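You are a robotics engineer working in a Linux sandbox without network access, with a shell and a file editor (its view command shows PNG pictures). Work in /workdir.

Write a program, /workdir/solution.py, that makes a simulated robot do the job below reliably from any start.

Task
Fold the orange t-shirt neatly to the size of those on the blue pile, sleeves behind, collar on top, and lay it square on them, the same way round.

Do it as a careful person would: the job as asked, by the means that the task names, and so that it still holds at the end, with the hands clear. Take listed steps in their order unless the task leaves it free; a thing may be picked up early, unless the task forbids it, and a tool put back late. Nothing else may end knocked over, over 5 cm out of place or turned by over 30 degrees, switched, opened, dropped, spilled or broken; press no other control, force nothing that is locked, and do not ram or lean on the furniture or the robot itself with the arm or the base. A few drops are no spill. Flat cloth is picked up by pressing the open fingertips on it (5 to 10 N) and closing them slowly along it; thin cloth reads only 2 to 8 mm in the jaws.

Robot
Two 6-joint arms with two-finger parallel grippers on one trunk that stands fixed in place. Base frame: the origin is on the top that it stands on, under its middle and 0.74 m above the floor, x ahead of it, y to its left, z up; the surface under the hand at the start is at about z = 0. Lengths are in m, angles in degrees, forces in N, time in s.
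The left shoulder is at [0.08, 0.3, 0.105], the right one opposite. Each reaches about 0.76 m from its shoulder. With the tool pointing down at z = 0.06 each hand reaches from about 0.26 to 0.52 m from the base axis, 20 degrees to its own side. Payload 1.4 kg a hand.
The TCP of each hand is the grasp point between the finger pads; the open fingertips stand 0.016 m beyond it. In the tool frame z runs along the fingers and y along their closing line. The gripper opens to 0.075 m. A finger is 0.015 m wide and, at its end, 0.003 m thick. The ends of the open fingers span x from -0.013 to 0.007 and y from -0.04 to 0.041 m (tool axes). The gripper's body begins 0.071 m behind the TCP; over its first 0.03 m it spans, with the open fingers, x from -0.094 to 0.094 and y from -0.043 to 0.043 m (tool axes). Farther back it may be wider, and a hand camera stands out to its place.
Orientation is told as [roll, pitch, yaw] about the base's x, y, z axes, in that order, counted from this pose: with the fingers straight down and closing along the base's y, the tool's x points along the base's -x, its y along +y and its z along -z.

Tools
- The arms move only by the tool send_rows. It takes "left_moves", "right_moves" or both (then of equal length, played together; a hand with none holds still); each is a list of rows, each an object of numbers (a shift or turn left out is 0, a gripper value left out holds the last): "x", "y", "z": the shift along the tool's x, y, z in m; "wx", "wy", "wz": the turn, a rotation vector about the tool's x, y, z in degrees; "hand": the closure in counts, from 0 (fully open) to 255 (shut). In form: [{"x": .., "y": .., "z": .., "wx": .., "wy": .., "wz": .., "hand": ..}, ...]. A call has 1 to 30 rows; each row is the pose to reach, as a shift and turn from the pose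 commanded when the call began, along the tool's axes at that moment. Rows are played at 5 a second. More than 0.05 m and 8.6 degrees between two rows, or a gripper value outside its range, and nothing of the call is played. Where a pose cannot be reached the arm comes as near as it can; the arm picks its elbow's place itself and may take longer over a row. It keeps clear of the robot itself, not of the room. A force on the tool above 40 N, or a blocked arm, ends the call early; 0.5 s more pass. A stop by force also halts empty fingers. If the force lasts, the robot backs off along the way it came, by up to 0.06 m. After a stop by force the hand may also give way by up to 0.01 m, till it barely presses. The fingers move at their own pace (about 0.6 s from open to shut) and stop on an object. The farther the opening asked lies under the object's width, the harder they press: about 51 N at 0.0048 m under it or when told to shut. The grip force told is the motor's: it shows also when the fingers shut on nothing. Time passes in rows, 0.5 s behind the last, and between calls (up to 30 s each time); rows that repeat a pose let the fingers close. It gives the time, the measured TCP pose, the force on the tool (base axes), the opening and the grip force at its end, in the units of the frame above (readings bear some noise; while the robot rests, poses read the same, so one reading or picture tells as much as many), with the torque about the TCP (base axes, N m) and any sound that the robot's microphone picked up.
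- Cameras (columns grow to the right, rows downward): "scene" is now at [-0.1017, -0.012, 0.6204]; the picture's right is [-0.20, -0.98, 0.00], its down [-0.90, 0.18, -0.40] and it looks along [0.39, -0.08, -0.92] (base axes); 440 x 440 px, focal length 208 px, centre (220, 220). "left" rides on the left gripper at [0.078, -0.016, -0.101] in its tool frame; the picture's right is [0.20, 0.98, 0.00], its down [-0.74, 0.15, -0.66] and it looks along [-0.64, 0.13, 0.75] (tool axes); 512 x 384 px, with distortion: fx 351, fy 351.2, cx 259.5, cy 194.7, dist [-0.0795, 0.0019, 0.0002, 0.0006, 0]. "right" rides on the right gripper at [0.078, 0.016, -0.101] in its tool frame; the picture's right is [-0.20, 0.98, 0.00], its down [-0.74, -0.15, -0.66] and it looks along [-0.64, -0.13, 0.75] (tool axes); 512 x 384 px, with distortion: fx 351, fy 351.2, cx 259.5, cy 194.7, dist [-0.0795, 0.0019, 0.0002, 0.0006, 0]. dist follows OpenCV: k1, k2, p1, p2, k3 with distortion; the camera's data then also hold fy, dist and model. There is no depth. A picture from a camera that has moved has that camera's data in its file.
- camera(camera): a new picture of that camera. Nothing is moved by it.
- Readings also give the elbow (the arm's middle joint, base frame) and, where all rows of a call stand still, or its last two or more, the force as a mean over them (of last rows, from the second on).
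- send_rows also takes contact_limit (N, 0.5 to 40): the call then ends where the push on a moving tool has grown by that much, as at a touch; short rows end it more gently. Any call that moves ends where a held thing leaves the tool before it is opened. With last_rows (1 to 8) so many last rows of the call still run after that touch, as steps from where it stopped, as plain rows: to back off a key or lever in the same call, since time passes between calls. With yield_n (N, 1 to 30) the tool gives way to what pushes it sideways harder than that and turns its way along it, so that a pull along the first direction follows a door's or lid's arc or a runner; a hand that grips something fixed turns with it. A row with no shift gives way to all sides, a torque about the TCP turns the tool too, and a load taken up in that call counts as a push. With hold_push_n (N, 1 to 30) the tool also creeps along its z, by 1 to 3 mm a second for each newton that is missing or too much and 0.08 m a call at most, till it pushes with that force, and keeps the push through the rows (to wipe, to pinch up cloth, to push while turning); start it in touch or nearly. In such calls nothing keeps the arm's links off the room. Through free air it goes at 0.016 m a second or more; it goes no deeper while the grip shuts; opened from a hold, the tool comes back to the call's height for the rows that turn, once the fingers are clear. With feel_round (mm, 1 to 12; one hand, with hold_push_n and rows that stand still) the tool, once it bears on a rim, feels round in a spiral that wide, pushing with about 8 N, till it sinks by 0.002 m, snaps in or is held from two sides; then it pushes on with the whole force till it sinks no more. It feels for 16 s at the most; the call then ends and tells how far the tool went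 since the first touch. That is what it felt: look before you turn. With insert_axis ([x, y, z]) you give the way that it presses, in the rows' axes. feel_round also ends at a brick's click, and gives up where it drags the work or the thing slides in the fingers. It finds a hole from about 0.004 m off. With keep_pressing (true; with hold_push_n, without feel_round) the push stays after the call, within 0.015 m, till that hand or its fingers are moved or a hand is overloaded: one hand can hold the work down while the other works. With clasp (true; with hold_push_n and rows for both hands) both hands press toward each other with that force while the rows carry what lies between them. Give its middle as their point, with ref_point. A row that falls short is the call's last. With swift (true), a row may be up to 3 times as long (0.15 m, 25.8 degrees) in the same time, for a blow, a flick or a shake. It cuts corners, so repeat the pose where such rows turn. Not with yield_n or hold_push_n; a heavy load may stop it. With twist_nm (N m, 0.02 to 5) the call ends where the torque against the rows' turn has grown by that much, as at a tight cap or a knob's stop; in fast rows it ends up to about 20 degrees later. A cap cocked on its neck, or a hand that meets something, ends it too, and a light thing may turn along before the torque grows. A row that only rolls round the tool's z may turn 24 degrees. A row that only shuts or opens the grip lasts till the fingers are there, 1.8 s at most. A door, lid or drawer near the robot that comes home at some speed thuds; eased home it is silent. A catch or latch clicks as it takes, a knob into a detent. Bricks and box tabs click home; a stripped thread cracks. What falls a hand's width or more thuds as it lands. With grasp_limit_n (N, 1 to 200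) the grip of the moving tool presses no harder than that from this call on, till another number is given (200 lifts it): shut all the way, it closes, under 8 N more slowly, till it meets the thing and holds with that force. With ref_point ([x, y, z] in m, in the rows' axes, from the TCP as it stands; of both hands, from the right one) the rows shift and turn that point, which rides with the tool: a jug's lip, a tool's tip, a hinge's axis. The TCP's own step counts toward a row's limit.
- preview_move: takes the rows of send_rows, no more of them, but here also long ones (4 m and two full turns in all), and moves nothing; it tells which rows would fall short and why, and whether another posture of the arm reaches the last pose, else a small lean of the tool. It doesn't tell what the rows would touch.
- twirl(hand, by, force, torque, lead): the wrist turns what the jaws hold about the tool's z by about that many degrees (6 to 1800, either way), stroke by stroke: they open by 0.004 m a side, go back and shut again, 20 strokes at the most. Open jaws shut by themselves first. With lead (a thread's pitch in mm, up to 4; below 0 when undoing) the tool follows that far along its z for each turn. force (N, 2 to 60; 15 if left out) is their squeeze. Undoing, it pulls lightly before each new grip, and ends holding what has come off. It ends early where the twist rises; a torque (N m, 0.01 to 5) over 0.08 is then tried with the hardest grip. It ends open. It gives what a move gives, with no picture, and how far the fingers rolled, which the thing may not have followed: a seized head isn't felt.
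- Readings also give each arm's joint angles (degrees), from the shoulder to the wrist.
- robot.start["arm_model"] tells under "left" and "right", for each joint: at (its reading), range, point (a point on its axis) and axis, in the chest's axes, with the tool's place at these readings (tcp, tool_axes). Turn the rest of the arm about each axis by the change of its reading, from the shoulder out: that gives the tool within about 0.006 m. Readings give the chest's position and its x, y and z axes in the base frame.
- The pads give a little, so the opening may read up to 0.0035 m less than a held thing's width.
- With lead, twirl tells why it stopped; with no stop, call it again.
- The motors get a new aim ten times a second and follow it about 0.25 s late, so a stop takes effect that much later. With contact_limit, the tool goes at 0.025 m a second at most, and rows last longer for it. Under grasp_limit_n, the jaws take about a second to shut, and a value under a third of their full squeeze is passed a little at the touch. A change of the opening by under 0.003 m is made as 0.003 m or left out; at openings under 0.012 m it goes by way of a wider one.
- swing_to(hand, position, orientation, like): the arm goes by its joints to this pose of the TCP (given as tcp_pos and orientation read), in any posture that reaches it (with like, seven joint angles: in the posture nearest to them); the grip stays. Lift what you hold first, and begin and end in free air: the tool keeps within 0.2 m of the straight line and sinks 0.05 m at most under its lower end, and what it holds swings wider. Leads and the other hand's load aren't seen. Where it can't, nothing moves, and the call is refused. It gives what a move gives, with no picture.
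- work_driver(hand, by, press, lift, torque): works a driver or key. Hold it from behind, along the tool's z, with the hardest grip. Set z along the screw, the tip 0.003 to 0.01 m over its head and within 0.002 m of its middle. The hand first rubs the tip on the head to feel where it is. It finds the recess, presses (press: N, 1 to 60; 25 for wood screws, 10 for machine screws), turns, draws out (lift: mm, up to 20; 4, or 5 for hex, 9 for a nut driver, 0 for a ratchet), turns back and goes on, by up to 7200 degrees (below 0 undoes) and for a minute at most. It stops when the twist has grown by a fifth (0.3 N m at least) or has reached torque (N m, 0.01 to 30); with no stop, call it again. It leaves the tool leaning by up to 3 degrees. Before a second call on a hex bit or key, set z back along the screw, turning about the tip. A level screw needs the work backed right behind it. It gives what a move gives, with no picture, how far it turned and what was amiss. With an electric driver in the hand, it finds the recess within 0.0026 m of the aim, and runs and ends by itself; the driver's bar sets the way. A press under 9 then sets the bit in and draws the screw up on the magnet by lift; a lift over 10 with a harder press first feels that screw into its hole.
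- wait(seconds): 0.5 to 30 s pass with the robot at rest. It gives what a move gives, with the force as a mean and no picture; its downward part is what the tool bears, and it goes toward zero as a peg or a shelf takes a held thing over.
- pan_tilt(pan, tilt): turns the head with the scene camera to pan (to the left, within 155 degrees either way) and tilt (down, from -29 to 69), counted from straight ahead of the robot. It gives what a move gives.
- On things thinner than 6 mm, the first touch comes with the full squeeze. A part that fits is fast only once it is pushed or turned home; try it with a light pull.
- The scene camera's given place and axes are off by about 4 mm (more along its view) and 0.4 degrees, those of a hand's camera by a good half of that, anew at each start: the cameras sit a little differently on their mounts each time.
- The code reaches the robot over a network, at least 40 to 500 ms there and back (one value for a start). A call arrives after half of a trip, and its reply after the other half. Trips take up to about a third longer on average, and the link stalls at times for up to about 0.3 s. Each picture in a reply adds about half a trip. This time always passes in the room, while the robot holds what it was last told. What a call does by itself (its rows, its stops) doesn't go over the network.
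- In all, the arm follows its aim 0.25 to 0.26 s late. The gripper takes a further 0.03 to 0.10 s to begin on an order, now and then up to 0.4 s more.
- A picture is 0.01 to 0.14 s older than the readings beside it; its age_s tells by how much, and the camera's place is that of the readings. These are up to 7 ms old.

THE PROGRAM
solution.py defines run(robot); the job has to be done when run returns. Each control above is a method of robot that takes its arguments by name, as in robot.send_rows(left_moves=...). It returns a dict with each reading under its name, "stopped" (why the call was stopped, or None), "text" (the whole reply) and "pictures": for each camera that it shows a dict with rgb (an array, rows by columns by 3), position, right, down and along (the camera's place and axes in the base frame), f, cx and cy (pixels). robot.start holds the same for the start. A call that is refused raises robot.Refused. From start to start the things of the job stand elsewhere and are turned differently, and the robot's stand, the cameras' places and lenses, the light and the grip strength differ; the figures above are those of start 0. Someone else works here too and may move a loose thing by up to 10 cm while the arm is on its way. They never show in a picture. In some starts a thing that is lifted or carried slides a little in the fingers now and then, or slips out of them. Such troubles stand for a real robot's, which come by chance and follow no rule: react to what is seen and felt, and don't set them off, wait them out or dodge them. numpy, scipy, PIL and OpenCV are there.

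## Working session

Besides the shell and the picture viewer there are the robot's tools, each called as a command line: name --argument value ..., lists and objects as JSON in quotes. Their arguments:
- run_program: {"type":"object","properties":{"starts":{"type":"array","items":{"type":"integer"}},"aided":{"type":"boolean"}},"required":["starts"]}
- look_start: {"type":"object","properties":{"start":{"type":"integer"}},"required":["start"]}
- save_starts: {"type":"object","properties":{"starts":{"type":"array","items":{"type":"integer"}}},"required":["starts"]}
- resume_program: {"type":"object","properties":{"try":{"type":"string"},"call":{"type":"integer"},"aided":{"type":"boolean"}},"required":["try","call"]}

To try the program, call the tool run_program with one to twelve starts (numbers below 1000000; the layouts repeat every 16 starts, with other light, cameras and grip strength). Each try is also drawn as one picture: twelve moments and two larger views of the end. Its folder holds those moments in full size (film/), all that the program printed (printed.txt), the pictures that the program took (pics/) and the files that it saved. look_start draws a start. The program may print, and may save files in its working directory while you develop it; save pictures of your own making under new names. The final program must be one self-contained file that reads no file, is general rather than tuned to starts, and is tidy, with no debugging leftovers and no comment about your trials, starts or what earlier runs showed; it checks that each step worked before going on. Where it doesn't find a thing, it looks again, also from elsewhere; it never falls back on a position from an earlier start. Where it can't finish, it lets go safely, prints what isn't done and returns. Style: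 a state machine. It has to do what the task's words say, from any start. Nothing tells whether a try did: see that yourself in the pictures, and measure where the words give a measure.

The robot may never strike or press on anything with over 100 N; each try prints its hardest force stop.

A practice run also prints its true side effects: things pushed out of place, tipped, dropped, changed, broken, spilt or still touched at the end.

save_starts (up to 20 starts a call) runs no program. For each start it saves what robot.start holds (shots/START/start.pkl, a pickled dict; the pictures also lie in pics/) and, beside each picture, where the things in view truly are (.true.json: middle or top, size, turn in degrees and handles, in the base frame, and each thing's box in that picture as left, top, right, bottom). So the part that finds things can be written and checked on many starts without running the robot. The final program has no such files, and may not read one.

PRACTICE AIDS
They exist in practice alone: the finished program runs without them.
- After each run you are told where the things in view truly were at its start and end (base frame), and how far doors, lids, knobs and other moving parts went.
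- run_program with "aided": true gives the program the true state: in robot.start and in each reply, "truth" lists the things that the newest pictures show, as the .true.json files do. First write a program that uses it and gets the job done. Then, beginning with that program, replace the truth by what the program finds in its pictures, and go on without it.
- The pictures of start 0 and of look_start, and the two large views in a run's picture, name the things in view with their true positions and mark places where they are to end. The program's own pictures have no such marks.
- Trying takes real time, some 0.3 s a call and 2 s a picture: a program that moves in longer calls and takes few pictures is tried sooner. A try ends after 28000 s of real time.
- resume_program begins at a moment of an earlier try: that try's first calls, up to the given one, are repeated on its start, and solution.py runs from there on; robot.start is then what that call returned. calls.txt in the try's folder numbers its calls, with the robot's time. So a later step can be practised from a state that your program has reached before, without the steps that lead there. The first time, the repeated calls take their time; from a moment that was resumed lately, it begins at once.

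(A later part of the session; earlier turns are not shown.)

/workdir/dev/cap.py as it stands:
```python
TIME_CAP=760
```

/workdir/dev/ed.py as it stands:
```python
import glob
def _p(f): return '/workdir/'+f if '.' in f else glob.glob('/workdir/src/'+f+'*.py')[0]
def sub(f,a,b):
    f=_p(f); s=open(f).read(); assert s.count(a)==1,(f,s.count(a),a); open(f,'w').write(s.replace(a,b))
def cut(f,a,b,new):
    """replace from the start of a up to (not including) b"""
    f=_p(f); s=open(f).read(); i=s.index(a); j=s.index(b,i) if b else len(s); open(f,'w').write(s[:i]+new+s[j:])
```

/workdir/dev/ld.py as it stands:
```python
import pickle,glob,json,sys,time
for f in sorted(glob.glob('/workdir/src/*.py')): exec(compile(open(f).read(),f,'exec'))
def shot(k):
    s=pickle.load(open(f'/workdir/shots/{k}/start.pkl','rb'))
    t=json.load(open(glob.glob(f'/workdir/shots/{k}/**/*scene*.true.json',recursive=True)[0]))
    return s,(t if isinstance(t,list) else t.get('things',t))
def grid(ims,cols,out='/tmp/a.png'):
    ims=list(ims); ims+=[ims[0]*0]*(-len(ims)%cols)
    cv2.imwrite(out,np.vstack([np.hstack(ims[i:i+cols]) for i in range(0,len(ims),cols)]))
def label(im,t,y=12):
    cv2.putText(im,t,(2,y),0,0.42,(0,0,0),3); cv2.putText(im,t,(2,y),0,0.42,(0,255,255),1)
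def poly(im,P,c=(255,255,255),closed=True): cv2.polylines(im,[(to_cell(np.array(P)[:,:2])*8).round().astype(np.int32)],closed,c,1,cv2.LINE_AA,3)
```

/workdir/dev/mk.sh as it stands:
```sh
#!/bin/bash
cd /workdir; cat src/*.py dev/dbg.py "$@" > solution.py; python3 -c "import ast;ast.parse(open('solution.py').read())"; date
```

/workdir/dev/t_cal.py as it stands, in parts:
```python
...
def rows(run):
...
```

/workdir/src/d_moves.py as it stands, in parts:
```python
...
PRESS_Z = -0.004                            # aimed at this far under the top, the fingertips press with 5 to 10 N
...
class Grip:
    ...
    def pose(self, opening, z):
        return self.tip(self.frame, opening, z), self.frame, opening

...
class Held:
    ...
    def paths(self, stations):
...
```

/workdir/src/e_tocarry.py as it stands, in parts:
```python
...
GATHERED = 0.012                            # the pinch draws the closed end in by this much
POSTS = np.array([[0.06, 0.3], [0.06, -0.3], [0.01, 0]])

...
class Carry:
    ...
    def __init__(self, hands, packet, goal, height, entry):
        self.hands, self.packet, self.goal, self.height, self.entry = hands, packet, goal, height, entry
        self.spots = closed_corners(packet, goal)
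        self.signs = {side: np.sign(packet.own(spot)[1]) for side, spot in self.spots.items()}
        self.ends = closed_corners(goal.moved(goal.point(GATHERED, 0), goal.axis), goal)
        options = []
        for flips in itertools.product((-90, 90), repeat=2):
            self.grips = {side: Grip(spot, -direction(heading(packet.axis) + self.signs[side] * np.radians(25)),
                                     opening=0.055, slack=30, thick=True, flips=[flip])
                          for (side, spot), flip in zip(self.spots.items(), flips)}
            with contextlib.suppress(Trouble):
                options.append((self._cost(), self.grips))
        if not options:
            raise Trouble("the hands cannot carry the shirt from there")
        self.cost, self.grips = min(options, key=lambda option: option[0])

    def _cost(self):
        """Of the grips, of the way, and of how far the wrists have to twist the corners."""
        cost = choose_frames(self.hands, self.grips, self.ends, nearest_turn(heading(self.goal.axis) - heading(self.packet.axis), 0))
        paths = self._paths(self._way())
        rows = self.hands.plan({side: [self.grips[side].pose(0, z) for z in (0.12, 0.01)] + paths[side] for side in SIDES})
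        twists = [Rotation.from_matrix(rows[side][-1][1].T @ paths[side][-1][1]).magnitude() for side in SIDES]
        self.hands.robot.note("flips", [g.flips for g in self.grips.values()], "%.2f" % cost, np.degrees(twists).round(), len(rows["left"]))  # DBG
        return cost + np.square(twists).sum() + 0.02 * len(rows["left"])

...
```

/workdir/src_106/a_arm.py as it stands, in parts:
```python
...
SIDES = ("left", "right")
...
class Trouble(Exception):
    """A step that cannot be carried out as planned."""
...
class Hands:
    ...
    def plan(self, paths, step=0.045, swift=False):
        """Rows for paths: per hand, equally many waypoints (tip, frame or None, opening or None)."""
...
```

```bash
cd /workdir; python3 dev/flap.py 106 2>&1 | head -60; for d in runs/106_start*; do echo $d $(grep -h "STRIP\|PACKET" $d/log.txt | awk '{print $3,($3=="STRIP"? "":"")}' | tr -d '\n' | head -c0); grep -h "STRIP\|PACKET" $d/log.txt | sed -E 's/^#[0-9]+ //; s/STRIP \[[^]]*\] [-0-9.]+/S/; s/PACKET/P/; s/fill.*//' | tr '\n' ';'; echo; done
```

```text
208 164 CARR w180 open (-207   72) (-205  -87) hem (-158   17) (-161  -40) sleeve ( -98  -29) ( -79  -73) neck (-214  -20) ax -168
208 172 SEEN w163 open (-165   84) (-173 -103) hem (-151   39) (-163  -23) sleeve (-121   -5) ( -86  -65) neck (-182  -29) ax -169
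208 177 PACK w164 open (-175   76) (-170 -122) hem (-158   24) (-170  -37) sleeve (-128  -18) ( -90  -75) neck (-189  -45) ax  179
209 134 CARR w165 open (-202   81) (-178  -85) hem (-170   28) (-177  -23) sleeve (-117   46) ( -61    7) neck (-213   26) ax  -45
209 142 SEEN w169 open (-185   75) (-176  -80) hem (-157   31) (-159  -14) sleeve (-105   44) ( -47    3) neck (-188   14) ax   -7
209 147 PACK w169 open (-201   86) (-198  -69) hem (-171   42) (-176   -2) sleeve (-120   53) ( -64    7) neck (-208   26) ax   -0
209 280 CARR w172 open (-205   74) (-206  -76) hem (-160   17) (-161  -31) sleeve (-105   60) (-140   30) neck (-219    5) ax  -49
209 288 SEEN w175 open (-187   75) (-179  -86) hem (-144   23) (-146  -26) sleeve ( -97   49) (-123   38) neck (-193    0) ax   -6
209 291 PACK w168 open (-209   78) (-198  -83) hem (-164   26) (-165  -22) sleeve (-120   52) (-144   42) neck (-212    2) ax   -7
211 150 CARR w182 open (-176  101) (-191 -110) hem (-173   49) (-185    1) sleeve (-100   17) (-118  -38) neck (-207  -24) ax  -40
211 158 SEEN w185 open (-152  111) (-167 -110) hem (-152   68) (-168   19) sleeve ( -98   20) (-110  -29) neck (-187  -15) ax   -7
211 163 PACK w179 open (-172  102) (-179 -113) hem (-169   58) (-182    9) sleeve (-115   14) (-123  -35) neck (-202  -28) ax  -14
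212 112 CARR w186 open (-196  102) (-207  -63) hem (-156   12) (-173  -34) sleeve (-106  -29) (-126  -40) neck (-207   28) ax  113
212 121 SEEN w124 open (-170  127) (-198  -68) hem (-163    5) (-175  -46) sleeve (-119  -23) (-128  -57) neck (-197   34) ax -176
212 124 PACK w185 open (-173  124) (-192  -71) hem (-160    4) (-171  -49) sleeve (-116  -23) (-123  -57) neck (-195   31) ax -178
212 332 CARR w173 open (-210  100) (-212  -63) hem (-158   13) (-168  -48) sleeve (-129  -12) (-100  -26) neck (-218   21) ax  168
212 341 SEEN w130 open (-179  117) (-197  -64) hem (-156    2) (-165  -60) sleeve (-107  -20) (-124  -24) neck (-201   29) ax -172
212 344 PACK w163 open (-181  117) (-195  -68) hem (-156    1) (-163  -62) sleeve (-107  -21) (-124  -24) neck (-202   27) ax -173
214 202 CARR w182 open (-223   63) (-180  -97) hem (-158   48) (-141  -42) sleeve (-129   23) (-125  -30) neck (-222  -20) ax  -48
214 216 SEEN w175 open (-197   80) (-177  -93) hem (-143   74) (-130  -39) sleeve (-129   20) (-119  -28) neck (-188   -6) ax  -28
214 221 PACK w173 open (-219   72) (-191 -108) hem (-160   64) (-143  -49) sleeve (-148   13) (-135  -37) neck (-218  -19) ax  -27
215 116 CARR w184 open (-197   82) (-178  -97) hem (-176   31) (-173  -46) sleeve ( -77   54) ( -67  -31) neck (-218   15) ax  -26
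215 125 SEEN w181 open (-180   86) (-171  -95) hem (-160   38) (-156  -53) sleeve ( -60   59) ( -56  -36) neck (-191   13) ax   10
215 133 PACK w182 open (-191   96) (-195  -87) hem (-175   47) (-172  -44) sleeve ( -72   62) ( -74  -31) neck (-209   22) ax   25
215 377 CARR w174 open (-218   71) (-198  -82) hem (-160    2) (-167  -30) sleeve (-113    9) ( -84  -55) neck (-214   -7) ax  -28
215 385 SEEN w195 open (-194   94) (-170  -86) hem (-143   -6) (-145  -47) sleeve (-100    4) ( -71  -74) neck (-188    8) ax    5
215 393 PACK w174 open (-209  114) (-200  -77) hem (-161    2) (-163  -39) sleeve (-119   11) ( -96  -77) neck (-217   23) ax   15
216 409 CARR w190 open (-188   93) (-182  -94) hem (-180   56) (-188  -47) sleeve ( -99   10) ( -92   -4) neck (-204    3) ax  -38
216 421 SEEN w206 open (-155  110) (-146 -104) hem (-158  106) (-103  -58) sleeve ( -96   28) (-110    7) neck (-172    4) ax   20
216 426 PACK w187 open (-180  114) (-176 -100) hem (-180  109) (-148  -61) sleeve (-117   27) (-132    5) neck (-197    4) ax   22
219 113 CARR w183 open (-219   95) (-209  -64) hem (-152   12) (-159  -54) sleeve (-167   27) (-150  -69) neck (-223    4) ax  124
219 122 SEEN w169 open (-153  137) (-204  -71) hem (-132   24) (-102  -11) sleeve (-136   47) (-141  -12) neck (-177   30) ax   86
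219 133 PACK w161 open (-203  132) (-216  -74) hem (-148   21) ( -96  -15) sleeve (-156   46) (-141    2) neck (-223   29) ax   79
219 334 CARR w173 open (-195  105) (-219  -62) hem (-152   26) (-165  -37) sleeve (-140   26) (-144  -13) neck (-217   10) ax  111
219 343 SEEN w172 open (-137  143) (-197  -95) hem (-130   19) (-163  -92) sleeve (-157   60) (-157  -14) neck (-176   20) ax   75
219 351 PACK w178 open (-168  129) (-170 -127) hem (-133   -0) (-141 -130) sleeve (-177   37) (-152  -41) neck (-202   -6) ax   58
220  96 CARR w187 open (-208   74) (-201  -82) hem (-156   23) (-175  -28) sleeve (-108   -1) (-111  -28) neck (-186   -6) ax  118
220 105 SEEN w132 open (-171  126) (-191 -101) hem (-155   50) (-179  -23) sleeve (-157   21) (-117    3) neck (-195   -1) ax -177
220 110 PACK w166 open (-195   90) (-182 -125) hem (-159   30) (-176  -45) sleeve (-158    1) (-118  -13) neck (-203  -23) ax  173
220 266 CARR w190 open (-200   88) (-180 -106) hem (-171    8) (-174  -57) sleeve (-136  -23) (-128  -54) neck (-201  -11) ax  121
220 275 SEEN w157 open (-150  127) (-191  -78) hem (-160   33) (-176  -36) sleeve (-135   14) (-129  -40) neck (-185   19) ax -170
220 282 PACK w187 open (-177  107) (-171  -99) hem (-166   13) (-167  -58) sleeve (-138   -1) (-120  -51) neck (-187   -6) ax  178
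221 259 CARR w179 open (-202   69) (-211  -84) hem (-174   26) (-162  -35) sleeve (-125  -32) (-133  -57) neck (-210   -6) ax  -48
221 270 SEEN w165 open (-137   97) (-193  -93) hem ( -44   71) (-116  -11) sleeve (-144  -16) ( -84  -17) neck (-162   63) ax    3
221 281 PACK w182 open (-168  130) (-208  -18) hem (-158   77) ( -93   -4) sleeve ( -72   31) ( -75  -53) neck (-163  -41) ax  -92
222 269 CARR w174 open (-215   71) (-207  -58) hem (-161  -10) (-164  -29) sleeve ( -99  -39) (-148  -69) neck (-217    5) ax  172
222 277 SEEN w148 open (-181   96) (-179  -93) hem (-169    9) (-148  -70) sleeve (-163   -9) (-122 -105) neck (-196   -2) ax -179
222 285 PACK w172 open (-202   75) (-195  -95) hem (-174   14) (-155  -67) sleeve (-169   -3) (-130 -108) neck (-210    6) ax  178
222 424 CARR w177 open (-227   79) (-212  -58) hem (-157    7) (-145  -25) sleeve (-122  -40) (-157  -40) neck (-219    1) ax  172
222 432 SEEN w136 open (-186  121) (-216  -78) hem (-164   13) (-145  -60) sleeve (-192   51) (-167  -82) neck (-211   15) ax -172
222 435 PACK w174 open (-200  115) (-211  -86) hem (-168   10) (-142  -60) sleeve (-200   46) (-161  -85) neck (-215    8) ax -178
223 183 CARR w194 open (-197   83) (-182 -103) hem (-186   12) (-178  -39) sleeve ( -98   30) ( -97   13) neck (-205   15) ax  -45
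223 193 SEEN w192 open (-169   84) (-167  -87) hem (-117   53) (-156  -29) sleeve (-105   18) ( -78    9) neck (-175   31) ax   -7
223 200 PACK w178 open (-173  119) (-186  -81) hem (-152   66) (-176  -21) sleeve (-100   30) (-126   28) neck (-196   44) ax    1
runs/106_start208
t238 S 0.417 x 0.173 ;t264 P 0.211 x 0.170 ;t281 P 0.206 x 0.175 ;t305 P 0.206 x 0.177 ;t332 P 0.195 x 0.190 ;t719 S 0.420 x 0.170 ;t752 P 0.204 x 0.167 ;
runs/106_start209
t216 S 0.425 x 0.171 ;t244 P 0.212 x 0.176 ;t257 P 0.214 x 0.173 ;t283 P 0.240 x 0.176 ;t478 S 0.420 x 0.171 ;t508 P 0.217 x 0.171 ;t521 P 0.225 x 0.171 ;t543 P 0.248 x 0.182 ;
runs/106_start211
t260 S 0.427 x 0.180 ;t287 P 0.210 x 0.199 ;t300 P 0.215 x 0.200 ;t327 P 0.212 x 0.206 ;t557 S 0.429 x 0.183 ;t595 P 0.203 x 0.202 ;
runs/106_start212
t187 S 0.417 x 0.180 ;t211 P 0.209 x 0.181 ;t238 P 0.197 x 0.200 ;t554 S 0.422 x 0.172 ;t579 P 0.216 x 0.181 ;t593 P 0.211 x 0.180 ;t616 P 0.207 x 0.190 ;
runs/106_start214
t361 S 0.425 x 0.175 ;t388 P 0.224 x 0.185 ;t401 P 0.227 x 0.185 ;t441 P 0.237 x 0.200 ;
runs/106_start215
t190 S 0.425 x 0.183 ;t217 P 0.218 x 0.191 ;t232 P 0.222 x 0.187 ;t270 P 0.219 x 0.204 ;t679 S 0.428 x 0.185 ;t707 P 0.216 x 0.192 ;t720 P 0.224 x 0.184 ;t753 P 0.230 x 0.217 ;
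runs/106_start216
t705 S 0.418 x 0.193 ;t730 P 0.210 x 0.189 ;t745 P 0.209 x 0.192 ;t782 P 0.206 x 0.222 ;
runs/106_start219
t190 S 0.418 x 0.187 ;t218 P 0.216 x 0.193 ;t262 P 0.220 x 0.141 ;t598 S 0.417 x 0.181 ;t628 P 0.207 x 0.184 ;t648 P 0.210 x 0.185 ;t666 P 0.210 x 0.185 ;t707 P 0.209 x 0.258 ;
runs/106_start220
t181 S 0.424 x 0.185 ;t216 P 0.210 x 0.190 ;t252 P 0.197 x 0.217 ;t545 S 0.428 x 0.186 ;t578 P 0.205 x 0.193 ;t613 P 0.198 x 0.201 ;
runs/106_start221
t257 S 0.425 x 0.184 ;t290 P 0.217 x 0.239 ;t492 S 0.424 x 0.176 ;t525 P 0.212 x 0.183 ;t540 P 0.216 x 0.182 ;t613 P 0.212 x 0.207 ;
runs/106_start222
t143 S 0.417 x 0.168 ;t169 P 0.206 x 0.167 ;t183 P 0.205 x 0.167 ;t430 S 0.422 x 0.164 ;t455 P 0.210 x 0.169 ;t468 P 0.208 x 0.172 ;t499 P 0.213 x 0.203 ;t698 S 0.414 x 0.171 ;t724 P 0.218 x 0.176 ;t736 P 0.220 x 0.177 ;t756 P 0.207 x 0.216 ;
runs/106_start223
t278 S 0.421 x 0.184 ;t304 P 0.209 x 0.194 ;t316 P 0.210 x 0.193 ;t355 P 0.212 x 0.198 ;
```

```bash
cd /workdir; python3 dev/t_carry.py 2 3 5 6 7 9 10 13 14 2>&1 | cut -c1-200
```

```text
2 cpu 12 CARRY left [0.24 0.08] -42.0 z [0.1 0.22 0.005 0.15 ] cost 2.6 (carry 1.0, as is 23.2) tilts [13, 15] tries 0
    CARRY 0 [0.237 0.08 ] -42.0 z [0.1 0.22 0.005 0.15 ] cost 1.0 (carry 1.0, as is 1.0) tilts [19, 21] tries 0
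    rows 25 | l twist [-13. -34. -14.] tilt 34 joints [ 54. -23. -114.] | r twist [ 1. -10. -0.] tilt 23 joints [ 69. 23. -60.] turning [90, 63]
3 cpu 12 CARRY left [0.26 0.14] -39.0 z [0.1 0.22 0.005 0.15 ] cost 2.7 (carry 1.0, as is 24.5) tilts [26, 11] tries 0
    CARRY 0 [0.274 0.143] -39.0 z [0.1 0.22 0.005 0.15 ] cost 1.1 (carry 1.1, as is 1.1) tilts [26, 13] tries 0
    rows 27 | l twist [ -5. -24. -26.] tilt 31 joints [ 57. -27. -114.] | r twist [ 3. -10. -0.] tilt 16 joints [ 72. 16. -50.] turning [105, 67]
5 cpu 8 CARRY left [0.24 0.06] -43.0 z [0.1 0.22 0.005 0.15 ] cost 2.5 (carry 1.0, as is 22.7) tilts [23, 13] tries 0
    CARRY 0 [0.244 0.057] -43.0 z [0.1 0.22 0.005 0.15 ] cost 1.0 (carry 1.0, as is 1.0) tilts [23, 13] tries 0
    rows 29 | l twist [-10. -34. -11.] tilt 37 joints [ 53. -27. -114.] | r twist [ 2. -10. 0.] tilt 15 joints [ 60. 14. -26.] turning [88, 144]
6 cpu 13 CARRY left [0.28 0.04] -44.0 z [0.1 0.22 0.005 0.15 ] cost 3.3 (carry 1.9, as is 23.5) tilts [13, 17] tries 0
    CARRY 0 [0.278 0.046] -44.0 z [0.1 0.22 0.005 0.15 ] cost 1.9 (carry 1.9, as is 1.9) tilts [13, 17] tries 0
    rows 26 | l twist [-15. -55. -23.] tilt 45 joints [ 37. -17. -114.] | r twist [ 1. -10. 0.] tilt 18 joints [ 70. 18. -59.] turning [84, 72]
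7 cpu 6 CARRY left [ 0.22 -0.06] -25.0 z [0.15 0.19 0.03 0.11] cost 3.7 (carry 1.9, as is 24.7) tilts [38, 12] tries 0
    CARRY 0 [ 0.234 -0.064] -25.0 z [0.15 0.19 0.03 0.11] cost 2.0 (carry 2.0, as is 2.0) tilts [33, 12] tries 0
    rows 84 | l twist [-11. -39. -40.] tilt 41 joints [ 45. -26. -114.] | r twist [ -4. -20. 0.] tilt 4 joints [ 71. 4. -112.] turning [551, 113]
10 cpu 8 CARRY left [0.24 0.1 ] -43.0 z [0.15 0.19 0.03 0.11] cost 3.6 (carry 2.2, as is 23.9) tilts [13, 8] tries 0
    CARRY 0 [0.251 0.106] -43.0 z [0.15 0.19 0.03 0.11] cost 2.4 (carry 2.4, as is 2.4) tilts [13, 12] tries 0
    rows 32 | l twist [-12. -19. -37.] tilt 20 joints [ 71. -19. -114.] | r twist [ 2. -10. -0.] tilt 14 joints [ 76. 12. -84.] turning [130, 121]
9 cpu 13 CARRY left [0.26 0.14] -49.0 z [0.1 0.22 0.005 0.15 ] cost 2.8 (carry 1.5, as is 23.0) tilts [17, 13] tries 0
    CARRY 0 [0.26 0.138] -49.0 z [0.1 0.22 0.005 0.15 ] cost 1.5 (carry 1.5, as is 1.5) tilts [17, 13] tries 0
    rows 27 | l twist [ -8. -20. -29.] tilt 22 joints [ 72. -21. -114.] | r twist [ 2. -10. 0.] tilt 16 joints [ 70. 16. -51.] turning [111, 76]
13 cpu 12 CARRY left [0.24 0.04] -21.0 z [0.245 0.22 0.005 0.02 ] cost 6.2 (carry 4.5, as is 26.9) tilts [35, 9] tries 0
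    CARRY 0 [0.234 0.046] -21.0 z [0.245 0.19 0.005 0.02 ] cost 4.8 (carry 4.8, as is 4.5) tilts [9, 35] tries 1
    rows 44 | l twist [-19. -6. 0.] tilt 29 joints [ 58. -12. -40.] | r twist [-11. -17. 0.] tilt 28 joints [ 68. 28. -98.] turning [142, 229]
14 cpu 9 CARRY left [0.46 0.02] 166.0 z [0.1 0.22 0.005 0.15 ] cost 2.1 (carry 0.5, as is 5.0) tilts [10, 16] tries 0
    CARRY 0 [0.472 0.021] 166.0 z [0.1 0.22 0.005 0.15 ] cost 0.5 (carry 0.5, as is 0.5) tilts [17, 17] tries 0
    rows 30 | l twist [-13. -17. -7.] tilt 16 joints [ 76. 1. -17.] | r twist [-0. 0. 0.] tilt 21 joints [ 53. -6. -44.] turning [132, 74]
```

```bash
cd /workdir; python3 - <<'E'
exec(open('dev/ed.py').read())
sub('e_tocarry','''        twists = [''','''        if len(rows["left"]) > MOST_CARRY_ROWS:
            raise Trouble("a wrist would have to turn round on the way")
        twists = [''')
sub('e_tocarry','''POSTS = np''','''MOST_CARRY_ROWS = 66
POSTS = np''')
sub('e_tocarry','''self.cost, self.grips = min(options, key=lambda option: option[0])''','''self.grips = min(options, key=lambda option: option[0])[1]''')
E
time V=1 python3 dev/t_carry.py 7 15 13 8 2>&1 | cut -c1-200
```

```text
15 cpu 11 no carry left [0.24 0.14] -91.0 [0.1 0.22 0.005 0.15 ] the hands cannot carry the shirt from there
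    flips [[90], [-90]] 2.37 [ 0. 10.] 54
    CARRY left [0.22 0.08] -41.0 z [0.17 0.19 0.025 0.08 ] cost 4.3 (carry 2.7, as is 24.4) tilts [38, 12] tries 1
    flips [[90], [-90]] 2.37 [ 0. 10.] 54
    CARRY 0 [0.218 0.083] -41.0 z [0.17 0.19 0.025 0.08 ] cost 2.7 (carry 2.7, as is 2.7) tilts [38, 12] tries 0
    rows 33 | l twist [0. 0. 0.] tilt 39 joints [ 54. -33. 23.] | r twist [ 2. -10. 0.] tilt 13 joints [ 75. 11. -89.] turning [104, 157]
7 cpu 13 flips [[90], [-90]] 2.34 [20. 20.] 42
    CARRY left [ 0.22 -0.06] -25.0 z [0.15 0.19 0.03 0.11] cost 3.7 (carry 1.9, as is 24.7) tilts [38, 12] tries 0
    no carry 0 [ 0.234 -0.064] -25.0 [0.15 0.19 0.03 0.11] the hands cannot carry the shirt from there
    no carry 0 [ 0.234 -0.064] -25.0 [0.17 0.19 0.025 0.08 ] the hands cannot carry the shirt from there
    flips [[90], [-90]] 1.44 [20. 20.] 37
    flips [[90], [90]] 1.89 [20. 20.] 46
    CARRY left [ 0.2 -0.06] -5.0 z [0.15 0.19 0.03 0.11] cost 2.9 (carry 1.7, as is 2.0) tilts [35, 9] tries 2
    flips [[90], [-90]] 1.44 [20. 20.] 40
    flips [[90], [90]] 1.87 [20. 20.] 46
    CARRY 0 [ 0.214 -0.064] -5.0 z [0.15 0.19 0.03 0.11] cost 1.7 (carry 1.7, as is 1.7) tilts [35, 9] tries 0
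    rows 29 | l twist [-16. -12. -0.] tilt 52 joints [ 30. -21. 0.] | r twist [-17. -7. 9.] tilt 8 joints [ 76. -8. -49.] turning [65, 96]
8 cpu 12 no carry left [0.28 0.18] -21.0 [0.245 0.22 0.005 0.02 ] the hands cannot carry the shirt from there
    no carry left [0.32 0.18] -31.0 [0.245 0.22 0.005 0.02 ] the hands cannot carry the shirt from there
    flips [[90], [-90]] 1.53 [ 0. 10.] 55
    CARRY left [0.28 0.18] -21.0 z [0.245 0.19 0.005 0.02 ] cost 6.3 (carry 4.7, as is 6.6) tilts [35, 9] tries 2
    no carry 0 [0.281 0.189] -21.0 [0.245 0.22 0.005 0.02 ] the hands cannot carry the shirt from there
    flips [[90], [-90]] 1.54 [ 0. 10.] 56
    CARRY 0 [0.281 0.189] -21.0 z [0.245 0.19 0.005 0.02 ] cost 4.7 (carry 4.7, as is 4.5) tilts [35, 9] tries 1
    rows 41 | l twist [ 0. -0. -0.] tilt 35 joints [ 27. -15. -10.] | r twist [ 1. -10. 0.] tilt 11 joints [ 66. 11. -28.] turning [150, 181]
13 cpu 14 flips [[90], [-90]] 1.46 [ 0. 10.] 56
    CARRY left [0.24 0.04] -21.0 z [0.245 0.22 0.005 0.02 ] cost 6.2 (carry 4.5, as is 26.9) tilts [35, 9] tries 0
    no carry 0 [0.234 0.046] -21.0 [0.245 0.22 0.005 0.02 ] the hands cannot carry the shirt from there
    flips [[90], [-90]] 1.44 [20. 20.] 56
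    CARRY 0 [0.234 0.046] -21.0 z [0.245 0.19 0.005 0.02 ] cost 4.8 (carry 4.8, as is 4.5) tilts [9, 35] tries 1
    rows 44 | l twist [-19. -6. 0.] tilt 29 joints [ 58. -12. -40.] | r twist [-11. -17. 0.] tilt 28 joints [ 68. 28. -98.] turning [142, 229]
real	0m29.138s
user	0m50.343s
sys	0m4.294s
```

```bash
cd /workdir; time python3 dev/dry.py 0:4 7:5 11:0 13:5 15:2 8:1 2>&1 | cut -c1-400; echo "TIME_CAP=680" > dev/cap.py; dev/mk.sh dev/cap.py; rm -rf src_108; cp -r src src_108
```

```text
7:5 clock 132 cpu 31 spre turn30 fold second strip crossed packet packet packet | finish | crossing cost 0.7 advance 0.16 room 0.031 (-1, 1) tilts [11, 11, 18, 11] rolls [75, -75] q6 [113, 23, 58, 109] CARRY left [ 0.22 -0.06] -16.0 z [0.15 0.19 0.03 0.11] cost 3.8 (carry 1.8, as is 25.2) tilts [38, 12] tries 0 CARRY 0 [ 0.216 -0.059] -16.0 z [0.15 0.19 0.03 0.11] cost 1.8 (carry 1.8, as is 1.8) t
0:4 clock 128 cpu 45 spre turn12 fold second strip crossed packet packet packet | finish | crossing cost 0.7 advance 0.19 room 0.032 (-1, 1) tilts [25, 10, 36, 10] rolls [63, -74] q6 [-34, 25, -113, 53] CARRY left [0.52 0.06] 170.0 z [0.1 0.22 0.005 0.15 ] cost 2.8 (carry 0.9, as is 5.5) tilts [13, 11] tries 0 CARRY 0 [0.524 0.059] 170.0 z [0.1 0.22 0.005 0.15 ] cost 0.9 (carry 0.9, as is 0.9) til
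11:0 clock 187 cpu 39 spre turn45 turn32 turn03 turn12 fold second strip crossed packet packet packet | finish | crossing cost 0.5 advance 0.13 room 0.028 (-1, 1) tilts [16, 5, 16, 5] rolls [46, -74] q6 [-67, 26, -113, 45] CARRY right [ 0.34 -0.14] 104.0 z [0.1 0.22 0.005 0.15 ] cost 2.0 (carry 0.7, as is 2.8) tilts [8, 31] tries 0 CARRY 0 [ 0.341 -0.144] 104.0 z [0.1 0.22 0.005 0.15 ] cost 0.7 (c
13:5 clock 153 cpu 44 spre turn21 turn30 fold second strip crossed packet packet packet | finish | crossing cost 0.8 advance 0.19 room 0.032 (-1, 1) tilts [3, 21, 3, 20] rolls [75, -50] q6 [-26, 37, -63, 113] CARRY left [0.24 0.08] -22.0 z [0.245 0.22 0.005 0.02 ] cost 6.2 (carry 4.5, as is 26.9) tilts [7, 35] tries 0 CARRY 0 [0.235 0.081] -21.0 z [0.245 0.22 0.005 0.02 ] cost 4.5 (carry 4.5, as i
15:2 clock 162 cpu 46 spre turn32 turn21 turn30 fold second strip crossed packet packet packet | | | crossing cost 1.2 advance 0.19 room 0.033 (-1, 1) tilts [10, 25, 10, 36] rolls [74, -63] q6 [-25, 30, -56, 113] CARRY left [0.2 0.08] -41.0 z [0.15 0.19 0.03 0.11] cost 4.4 (carry 2.4, as is 25.3) tilts [38, 12] tries 0 CARRY 0 [0.197 0.082] -41.0 z [0.15 0.19 0.03 0.11] cost 2.5 (carry 2.5, as is 
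     TROUBLE the arms would come too near each other @run379>carry316>pinch129>follow359>plan290
8:1 clock 154 cpu 37 spre turn23 turn30 fold second strip crossed packet packet packet | finish | crossing cost 2.4 advance 0.22 room 0.034 (-1, 1) tilts [26, 11, 26, 21] rolls [71, -76] q6 [113, 31, 64, 110] CARRY left [0.28 0.2 ] -32.0 z [0.245 0.19 0.005 0.02 ] cost 6.4 (carry 4.9, as is 6.5) tilts [35, 7] tries 2 CARRY 0 [0.277 0.202] -32.0 z [0.245 0.19 0.005 0.02 ] cost 4.9 (carry 4.9, as is
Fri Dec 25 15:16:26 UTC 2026
real	2m8.325s
user	3m47.046s
sys	0m15.278s
```

```bash
cd /workdir; sed -n 129p src/d_moves.py; grep -n "CARRY\|TROUBLE\|flips\|STATE carry" /tmp/fk_start15_2/log.txt | cut -c1-200; tail -12 /tmp/fk_start15_2/log.txt | cut -c1-200
```

```text
        hands.follow({side: [grip.pose(opening, press[side]) for opening in np.linspace(grip.opening, 0, steps + 1)[1:]]
131:#76 t136 flips [[90], [-90]] 2.15 [ 0. 20.] 48
132:#76 t136 CARRY left [0.2  0.08] -41.0 z [0.15 0.19 0.03 0.11] cost 4.4 (carry 2.4, as is 25.3) tilts [38, 12] tries 0
143:#81 t145 flips [[90], [-90]] 2.00 [ 0. 20.] 48
144:#81 t145 CARRY 0 [0.197 0.082] -41.0 z [0.15 0.19 0.03 0.11] cost 2.5 (carry 2.5, as is 2.5) tilts [38, 12] tries 0
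145:#81 t145 STATE carry
150:#84 t150 TROUBLE the arms would come too near each other @run379>carry316>pinch129>follow359>plan290
158:#87 t154 flips [[90], [-90]] 2.00 [ 0. 20.] 48
159:#87 t154 CARRY 0 [0.197 0.082] -41.0 z [0.15 0.19 0.03 0.11] cost 2.5 (carry 2.5, as is 2.5) tilts [38, 12] tries 0
160:#87 t154 STATE carry
165:#90 t158 TROUBLE the arms would come too near each other @run379>carry316>pinch129>follow359>plan290
#87 t154 COLLAR 0.000
#87 t154 flips [[90], [-90]] 2.00 [ 0. 20.] 48
#87 t154 CARRY 0 [0.197 0.082] -41.0 z [0.15 0.19 0.03 0.11] cost 2.5 (carry 2.5, as is 2.5) tilts [38, 12] tries 0
#87 t154 STATE carry
  88 send_rows t155.6 w47 L [0.33173, 0.07719, 0.07882] F[-0.7, 0.8, -0.5] w0.0550 g50 R [0.22779, -0.03337, 0.08246] F[-0.2, 0.5, -1.0] w0.0550 g50 n=7 | 
  89 send_rows t156.7 w47 L [0.33368, 0.07612, 0.04061] F[-0.7, 0.8, -0.5] w0.0550 g50 R [0.22779, -0.03337, 0.04446] F[-0.2, 0.5, -1.0] w0.0550 g50 n=2 | 
  90 send_rows t158.4 w47 L [0.33368, 0.07612, 0.00461] F[-0.7, 0.8, -0.5] w0.0550 g50 R [0.22779, -0.03337, 0.00846] F[-0.2, 0.5, -1.0] w0.0550 g50 n=5 | 
#90 t158 touch {'left': ([0.0, 0.0, -0.0], -0.5), 'right': ([0.0, -0.0, -0.0], -1.0)}
#90 t158 TROUBLE the arms would come too near each other @run379>carry316>pinch129>follow359>plan290
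#90 t158 STATE give_up
  91 send_rows t159.7 w47 L [0.33368, 0.07612, 0.00761] F[-0.7, 0.8, -0.5] w0.0750 g50 R [0.22779, -0.03337, 0.01146] F[-0.2, 0.5, -1.0] w0.0750 g50 n=3 | 
  92 send_rows t162.0 w47 L [0.38517, 0.30956, 0.34599] F[-0.7, 0.8, -0.5] w0.0750 g50 R [0.38514, -0.30954, 0.34601] F[-0.2, 0.5, -1.0] w0.0750 g50 n=8 | 
```

```bash
cd /workdir; python3 - <<'E'
exec(open('dev/ed.py').read())
sub('e_tocarry','''        rows = self.hands.plan({side: [self.grips[side].pose(0, z) for z in (0.12, 0.01)] + paths[side] for side in SIDES})
''','''        rows = self.hands.plan({side: [grip.pose(grip.opening, 0.12), grip.pose(grip.opening, 3 * PRESS_Z), grip.pose(0, 3 * PRESS_Z)]
                                + paths[side] for side, grip in self.grips.items()})
''')
sub('e_tocarry','MOST_CARRY_ROWS = 66','MOST_CARRY_ROWS = 68')
E
time python3 dev/dry.py 15:2 7:5 2>&1 | cut -c1-500;  python3 dev/t_carry.py 2>&1 | grep -v "^    CARRY 0" | cut -c1-170
```

```text
7:5 clock 132 cpu 37 spre turn30 fold second strip crossed packet packet packet | finish | crossing cost 0.7 advance 0.16 room 0.031 (-1, 1) tilts [11, 11, 18, 11] rolls [75, -75] q6 [113, 23, 58, 109] CARRY left [ 0.22 -0.06] -16.0 z [0.15 0.19 0.03 0.11] cost 3.8 (carry 1.8, as is 25.2) tilts [38, 12] tries 0 CARRY 0 [ 0.216 -0.059] -16.0 z [0.15 0.19 0.03 0.11] cost 1.8 (carry 1.8, as is 1.8) tilts [40, 8] tries 0
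15:2 clock 168 cpu 52 spre turn32 turn21 turn30 fold second strip crossed packet packet packet | finish | crossing cost 1.2 advance 0.19 room 0.033 (-1, 1) tilts [10, 25, 10, 36] rolls [74, -63] q6 [-25, 30, -56, 113] CARRY left [0.22 0.08] -61.0 z [0.15 0.19 0.03 0.11] cost 4.9 (carry 3.3, as is 25.3) tilts [19, 15] tries 2 CARRY 0 [0.218 0.083] -60.0 z [0.15 0.19 0.03 0.11] cost 3.2 (carry 3.2, as is 3.2) tilts [19, 15] tries 0
1 cpu 12 CARRY left [0.18 0.08] -59.0 z [0.1 0.22 0.005 0.15 ] cost 2.5 (carry 1.0, as is 22.9) tilts [17, 13] tries 0
    rows 26 | l twist [-12. -34. -10.] tilt 37 joints [ 50. -27. -114.] | r twist [ 17. -18. -7.] tilt 31 joints [ 62. 30. -54.] turning [110, 100]
0 cpu 13 CARRY left [0.52 0.08] 170.0 z [0.1 0.22 0.005 0.15 ] cost 2.8 (carry 0.9, as is 5.5) tilts [8, 31] tries 0
    rows 32 | l twist [-33. -33. -56.] tilt 26 joints [ 80. 10. -34.] | r twist [-5. 9. 0.] tilt 30 joints [30. 10. 91.] turning [144, 93]
2 cpu 13 CARRY left [0.24 0.08] -42.0 z [0.1 0.22 0.005 0.15 ] cost 2.6 (carry 1.0, as is 23.2) tilts [13, 15] tries 0
    rows 25 | l twist [-13. -34. -14.] tilt 34 joints [ 54. -23. -114.] | r twist [ 1. -10. -0.] tilt 23 joints [ 69. 23. -60.] turning [90, 63]
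3 cpu 13 CARRY left [0.26 0.14] -39.0 z [0.1 0.22 0.005 0.15 ] cost 2.7 (carry 1.0, as is 24.5) tilts [26, 11] tries 0
    rows 27 | l twist [ -5. -24. -26.] tilt 31 joints [ 57. -27. -114.] | r twist [ 3. -10. -0.] tilt 16 joints [ 72. 16. -50.] turning [105, 67]
5 cpu 8 CARRY left [0.24 0.06] -43.0 z [0.1 0.22 0.005 0.15 ] cost 2.5 (carry 1.0, as is 22.7) tilts [23, 13] tries 0
    rows 29 | l twist [-10. -34. -11.] tilt 37 joints [ 53. -27. -114.] | r twist [ 2. -10. 0.] tilt 15 joints [ 60. 14. -26.] turning [88, 144]
4 cpu 12 CARRY left [0.44 0.08] 162.0 z [0.1 0.22 0.005 0.15 ] cost 2.1 (carry 0.5, as is 3.0) tilts [8, 7] tries 0
    rows 28 | l twist [-26. -8. 5.] tilt 25 joints [ 62. 12. -41.] | r twist [-18. -24. -2.] tilt 27 joints [ 52. 18. 107.] turning [111, 124]
6 cpu 13 CARRY left [0.28 0.04] -44.0 z [0.1 0.22 0.005 0.15 ] cost 3.3 (carry 1.9, as is 23.5) tilts [13, 17] tries 0
    rows 26 | l twist [-15. -55. -23.] tilt 45 joints [ 37. -17. -114.] | r twist [ 1. -10. 0.] tilt 18 joints [ 70. 18. -59.] turning [84, 72]
8 cpu 11 CARRY left [0.28 0.18] -21.0 z [0.245 0.19 0.005 0.02 ] cost 6.3 (carry 4.7, as is 6.6) tilts [35, 9] tries 2
    rows 41 | l twist [ 0. -0. -0.] tilt 35 joints [ 27. -15. -10.] | r twist [ 1. -10. 0.] tilt 11 joints [ 66. 11. -28.] turning [150, 181]
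7 cpu 22 CARRY left [ 0.22 -0.06] -25.0 z [0.15 0.19 0.03 0.11] cost 3.7 (carry 1.9, as is 24.7) tilts [38, 12] tries 0
    CARRY left [ 0.2 -0.06] -5.0 z [0.15 0.19 0.03 0.11] cost 2.9 (carry 1.7, as is 2.0) tilts [35, 9] tries 2
    rows 29 | l twist [-16. -12. -0.] tilt 52 joints [ 30. -21. 0.] | r twist [-17. -7. 9.] tilt 8 joints [ 76. -8. -49.] turning [65, 96]
10 cpu 10 CARRY left [0.24 0.1 ] -43.0 z [0.15 0.19 0.03 0.11] cost 3.6 (carry 2.2, as is 23.9) tilts [13, 8] tries 0
    rows 32 | l twist [-12. -19. -37.] tilt 20 joints [ 71. -19. -114.] | r twist [ 2. -10. -0.] tilt 14 joints [ 76. 12. -84.] turning [130, 121]
9 cpu 15 CARRY left [0.26 0.14] -49.0 z [0.1 0.22 0.005 0.15 ] cost 2.8 (carry 1.5, as is 23.0) tilts [17, 13] tries 0
    rows 27 | l twist [ -8. -20. -29.] tilt 22 joints [ 72. -21. -114.] | r twist [ 2. -10. 0.] tilt 16 joints [ 70. 16. -51.] turning [111, 76]
11 cpu 9 CARRY right [ 0.34 -0.14] 105.0 z [0.1 0.22 0.005 0.15 ] cost 2.0 (carry 0.7, as is 2.7) tilts [8, 31] tries 0
    rows 30 | l twist [-60. 16. -18.] tilt 66 joints [ 27. -51. 59.] | r twist [-16. -37. -0.] tilt 60 joints [ 25. -32. 32.] turning [154, 88]
12 cpu 13 CARRY left [0.42 0.04] 165.0 z [0.1 0.22 0.005 0.15 ] cost 2.0 (carry 0.5, as is 2.5) tilts [8, 16] tries 0
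    rows 30 | l twist [-22. 8. 24.] tilt 34 joints [ 53. -3. -30.] | r twist [-20. -26. 5.] tilt 19 joints [ 59. 4. 114.] turning [110, 112]
13 cpu 14 CARRY left [0.24 0.04] -21.0 z [0.245 0.22 0.005 0.02 ] cost 6.2 (carry 4.5, as is 26.9) tilts [35, 9] tries 0
    rows 44 | l twist [-19. -6. 0.] tilt 29 joints [ 58. -12. -40.] | r twist [-11. -17. 0.] tilt 28 joints [ 68. 28. -98.] turning [142, 229]
14 cpu 10 CARRY left [0.46 0.02] 166.0 z [0.1 0.22 0.005 0.15 ] cost 2.1 (carry 0.5, as is 5.0) tilts [10, 16] tries 0
    rows 30 | l twist [-13. -17. -7.] tilt 16 joints [ 76. 1. -17.] | r twist [-0. 0. 0.] tilt 21 joints [ 53. -6. -44.] turning [132, 74]
15 cpu 19 CARRY left [0.24 0.14] -91.0 z [0.1 0.22 0.005 0.15 ] cost 4.3 (carry 3.1, as is 24.4) tilts [13, 31] tries 0
    rows 34 | l twist [-29. -12. -34.] tilt 32 joints [ 68. -32. -114.] | r twist [ 0. -10. 0.] tilt 22 joints [ 65. 22. -62.] turning [146, 173]
real	0m53.556s
user	1m26.080s
sys	0m4.218s
```

```bash
cd /workdir; dev/mk.sh dev/cap.py; rm -rf src_108; cp -r src src_108
```

```text
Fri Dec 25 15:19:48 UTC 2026
```

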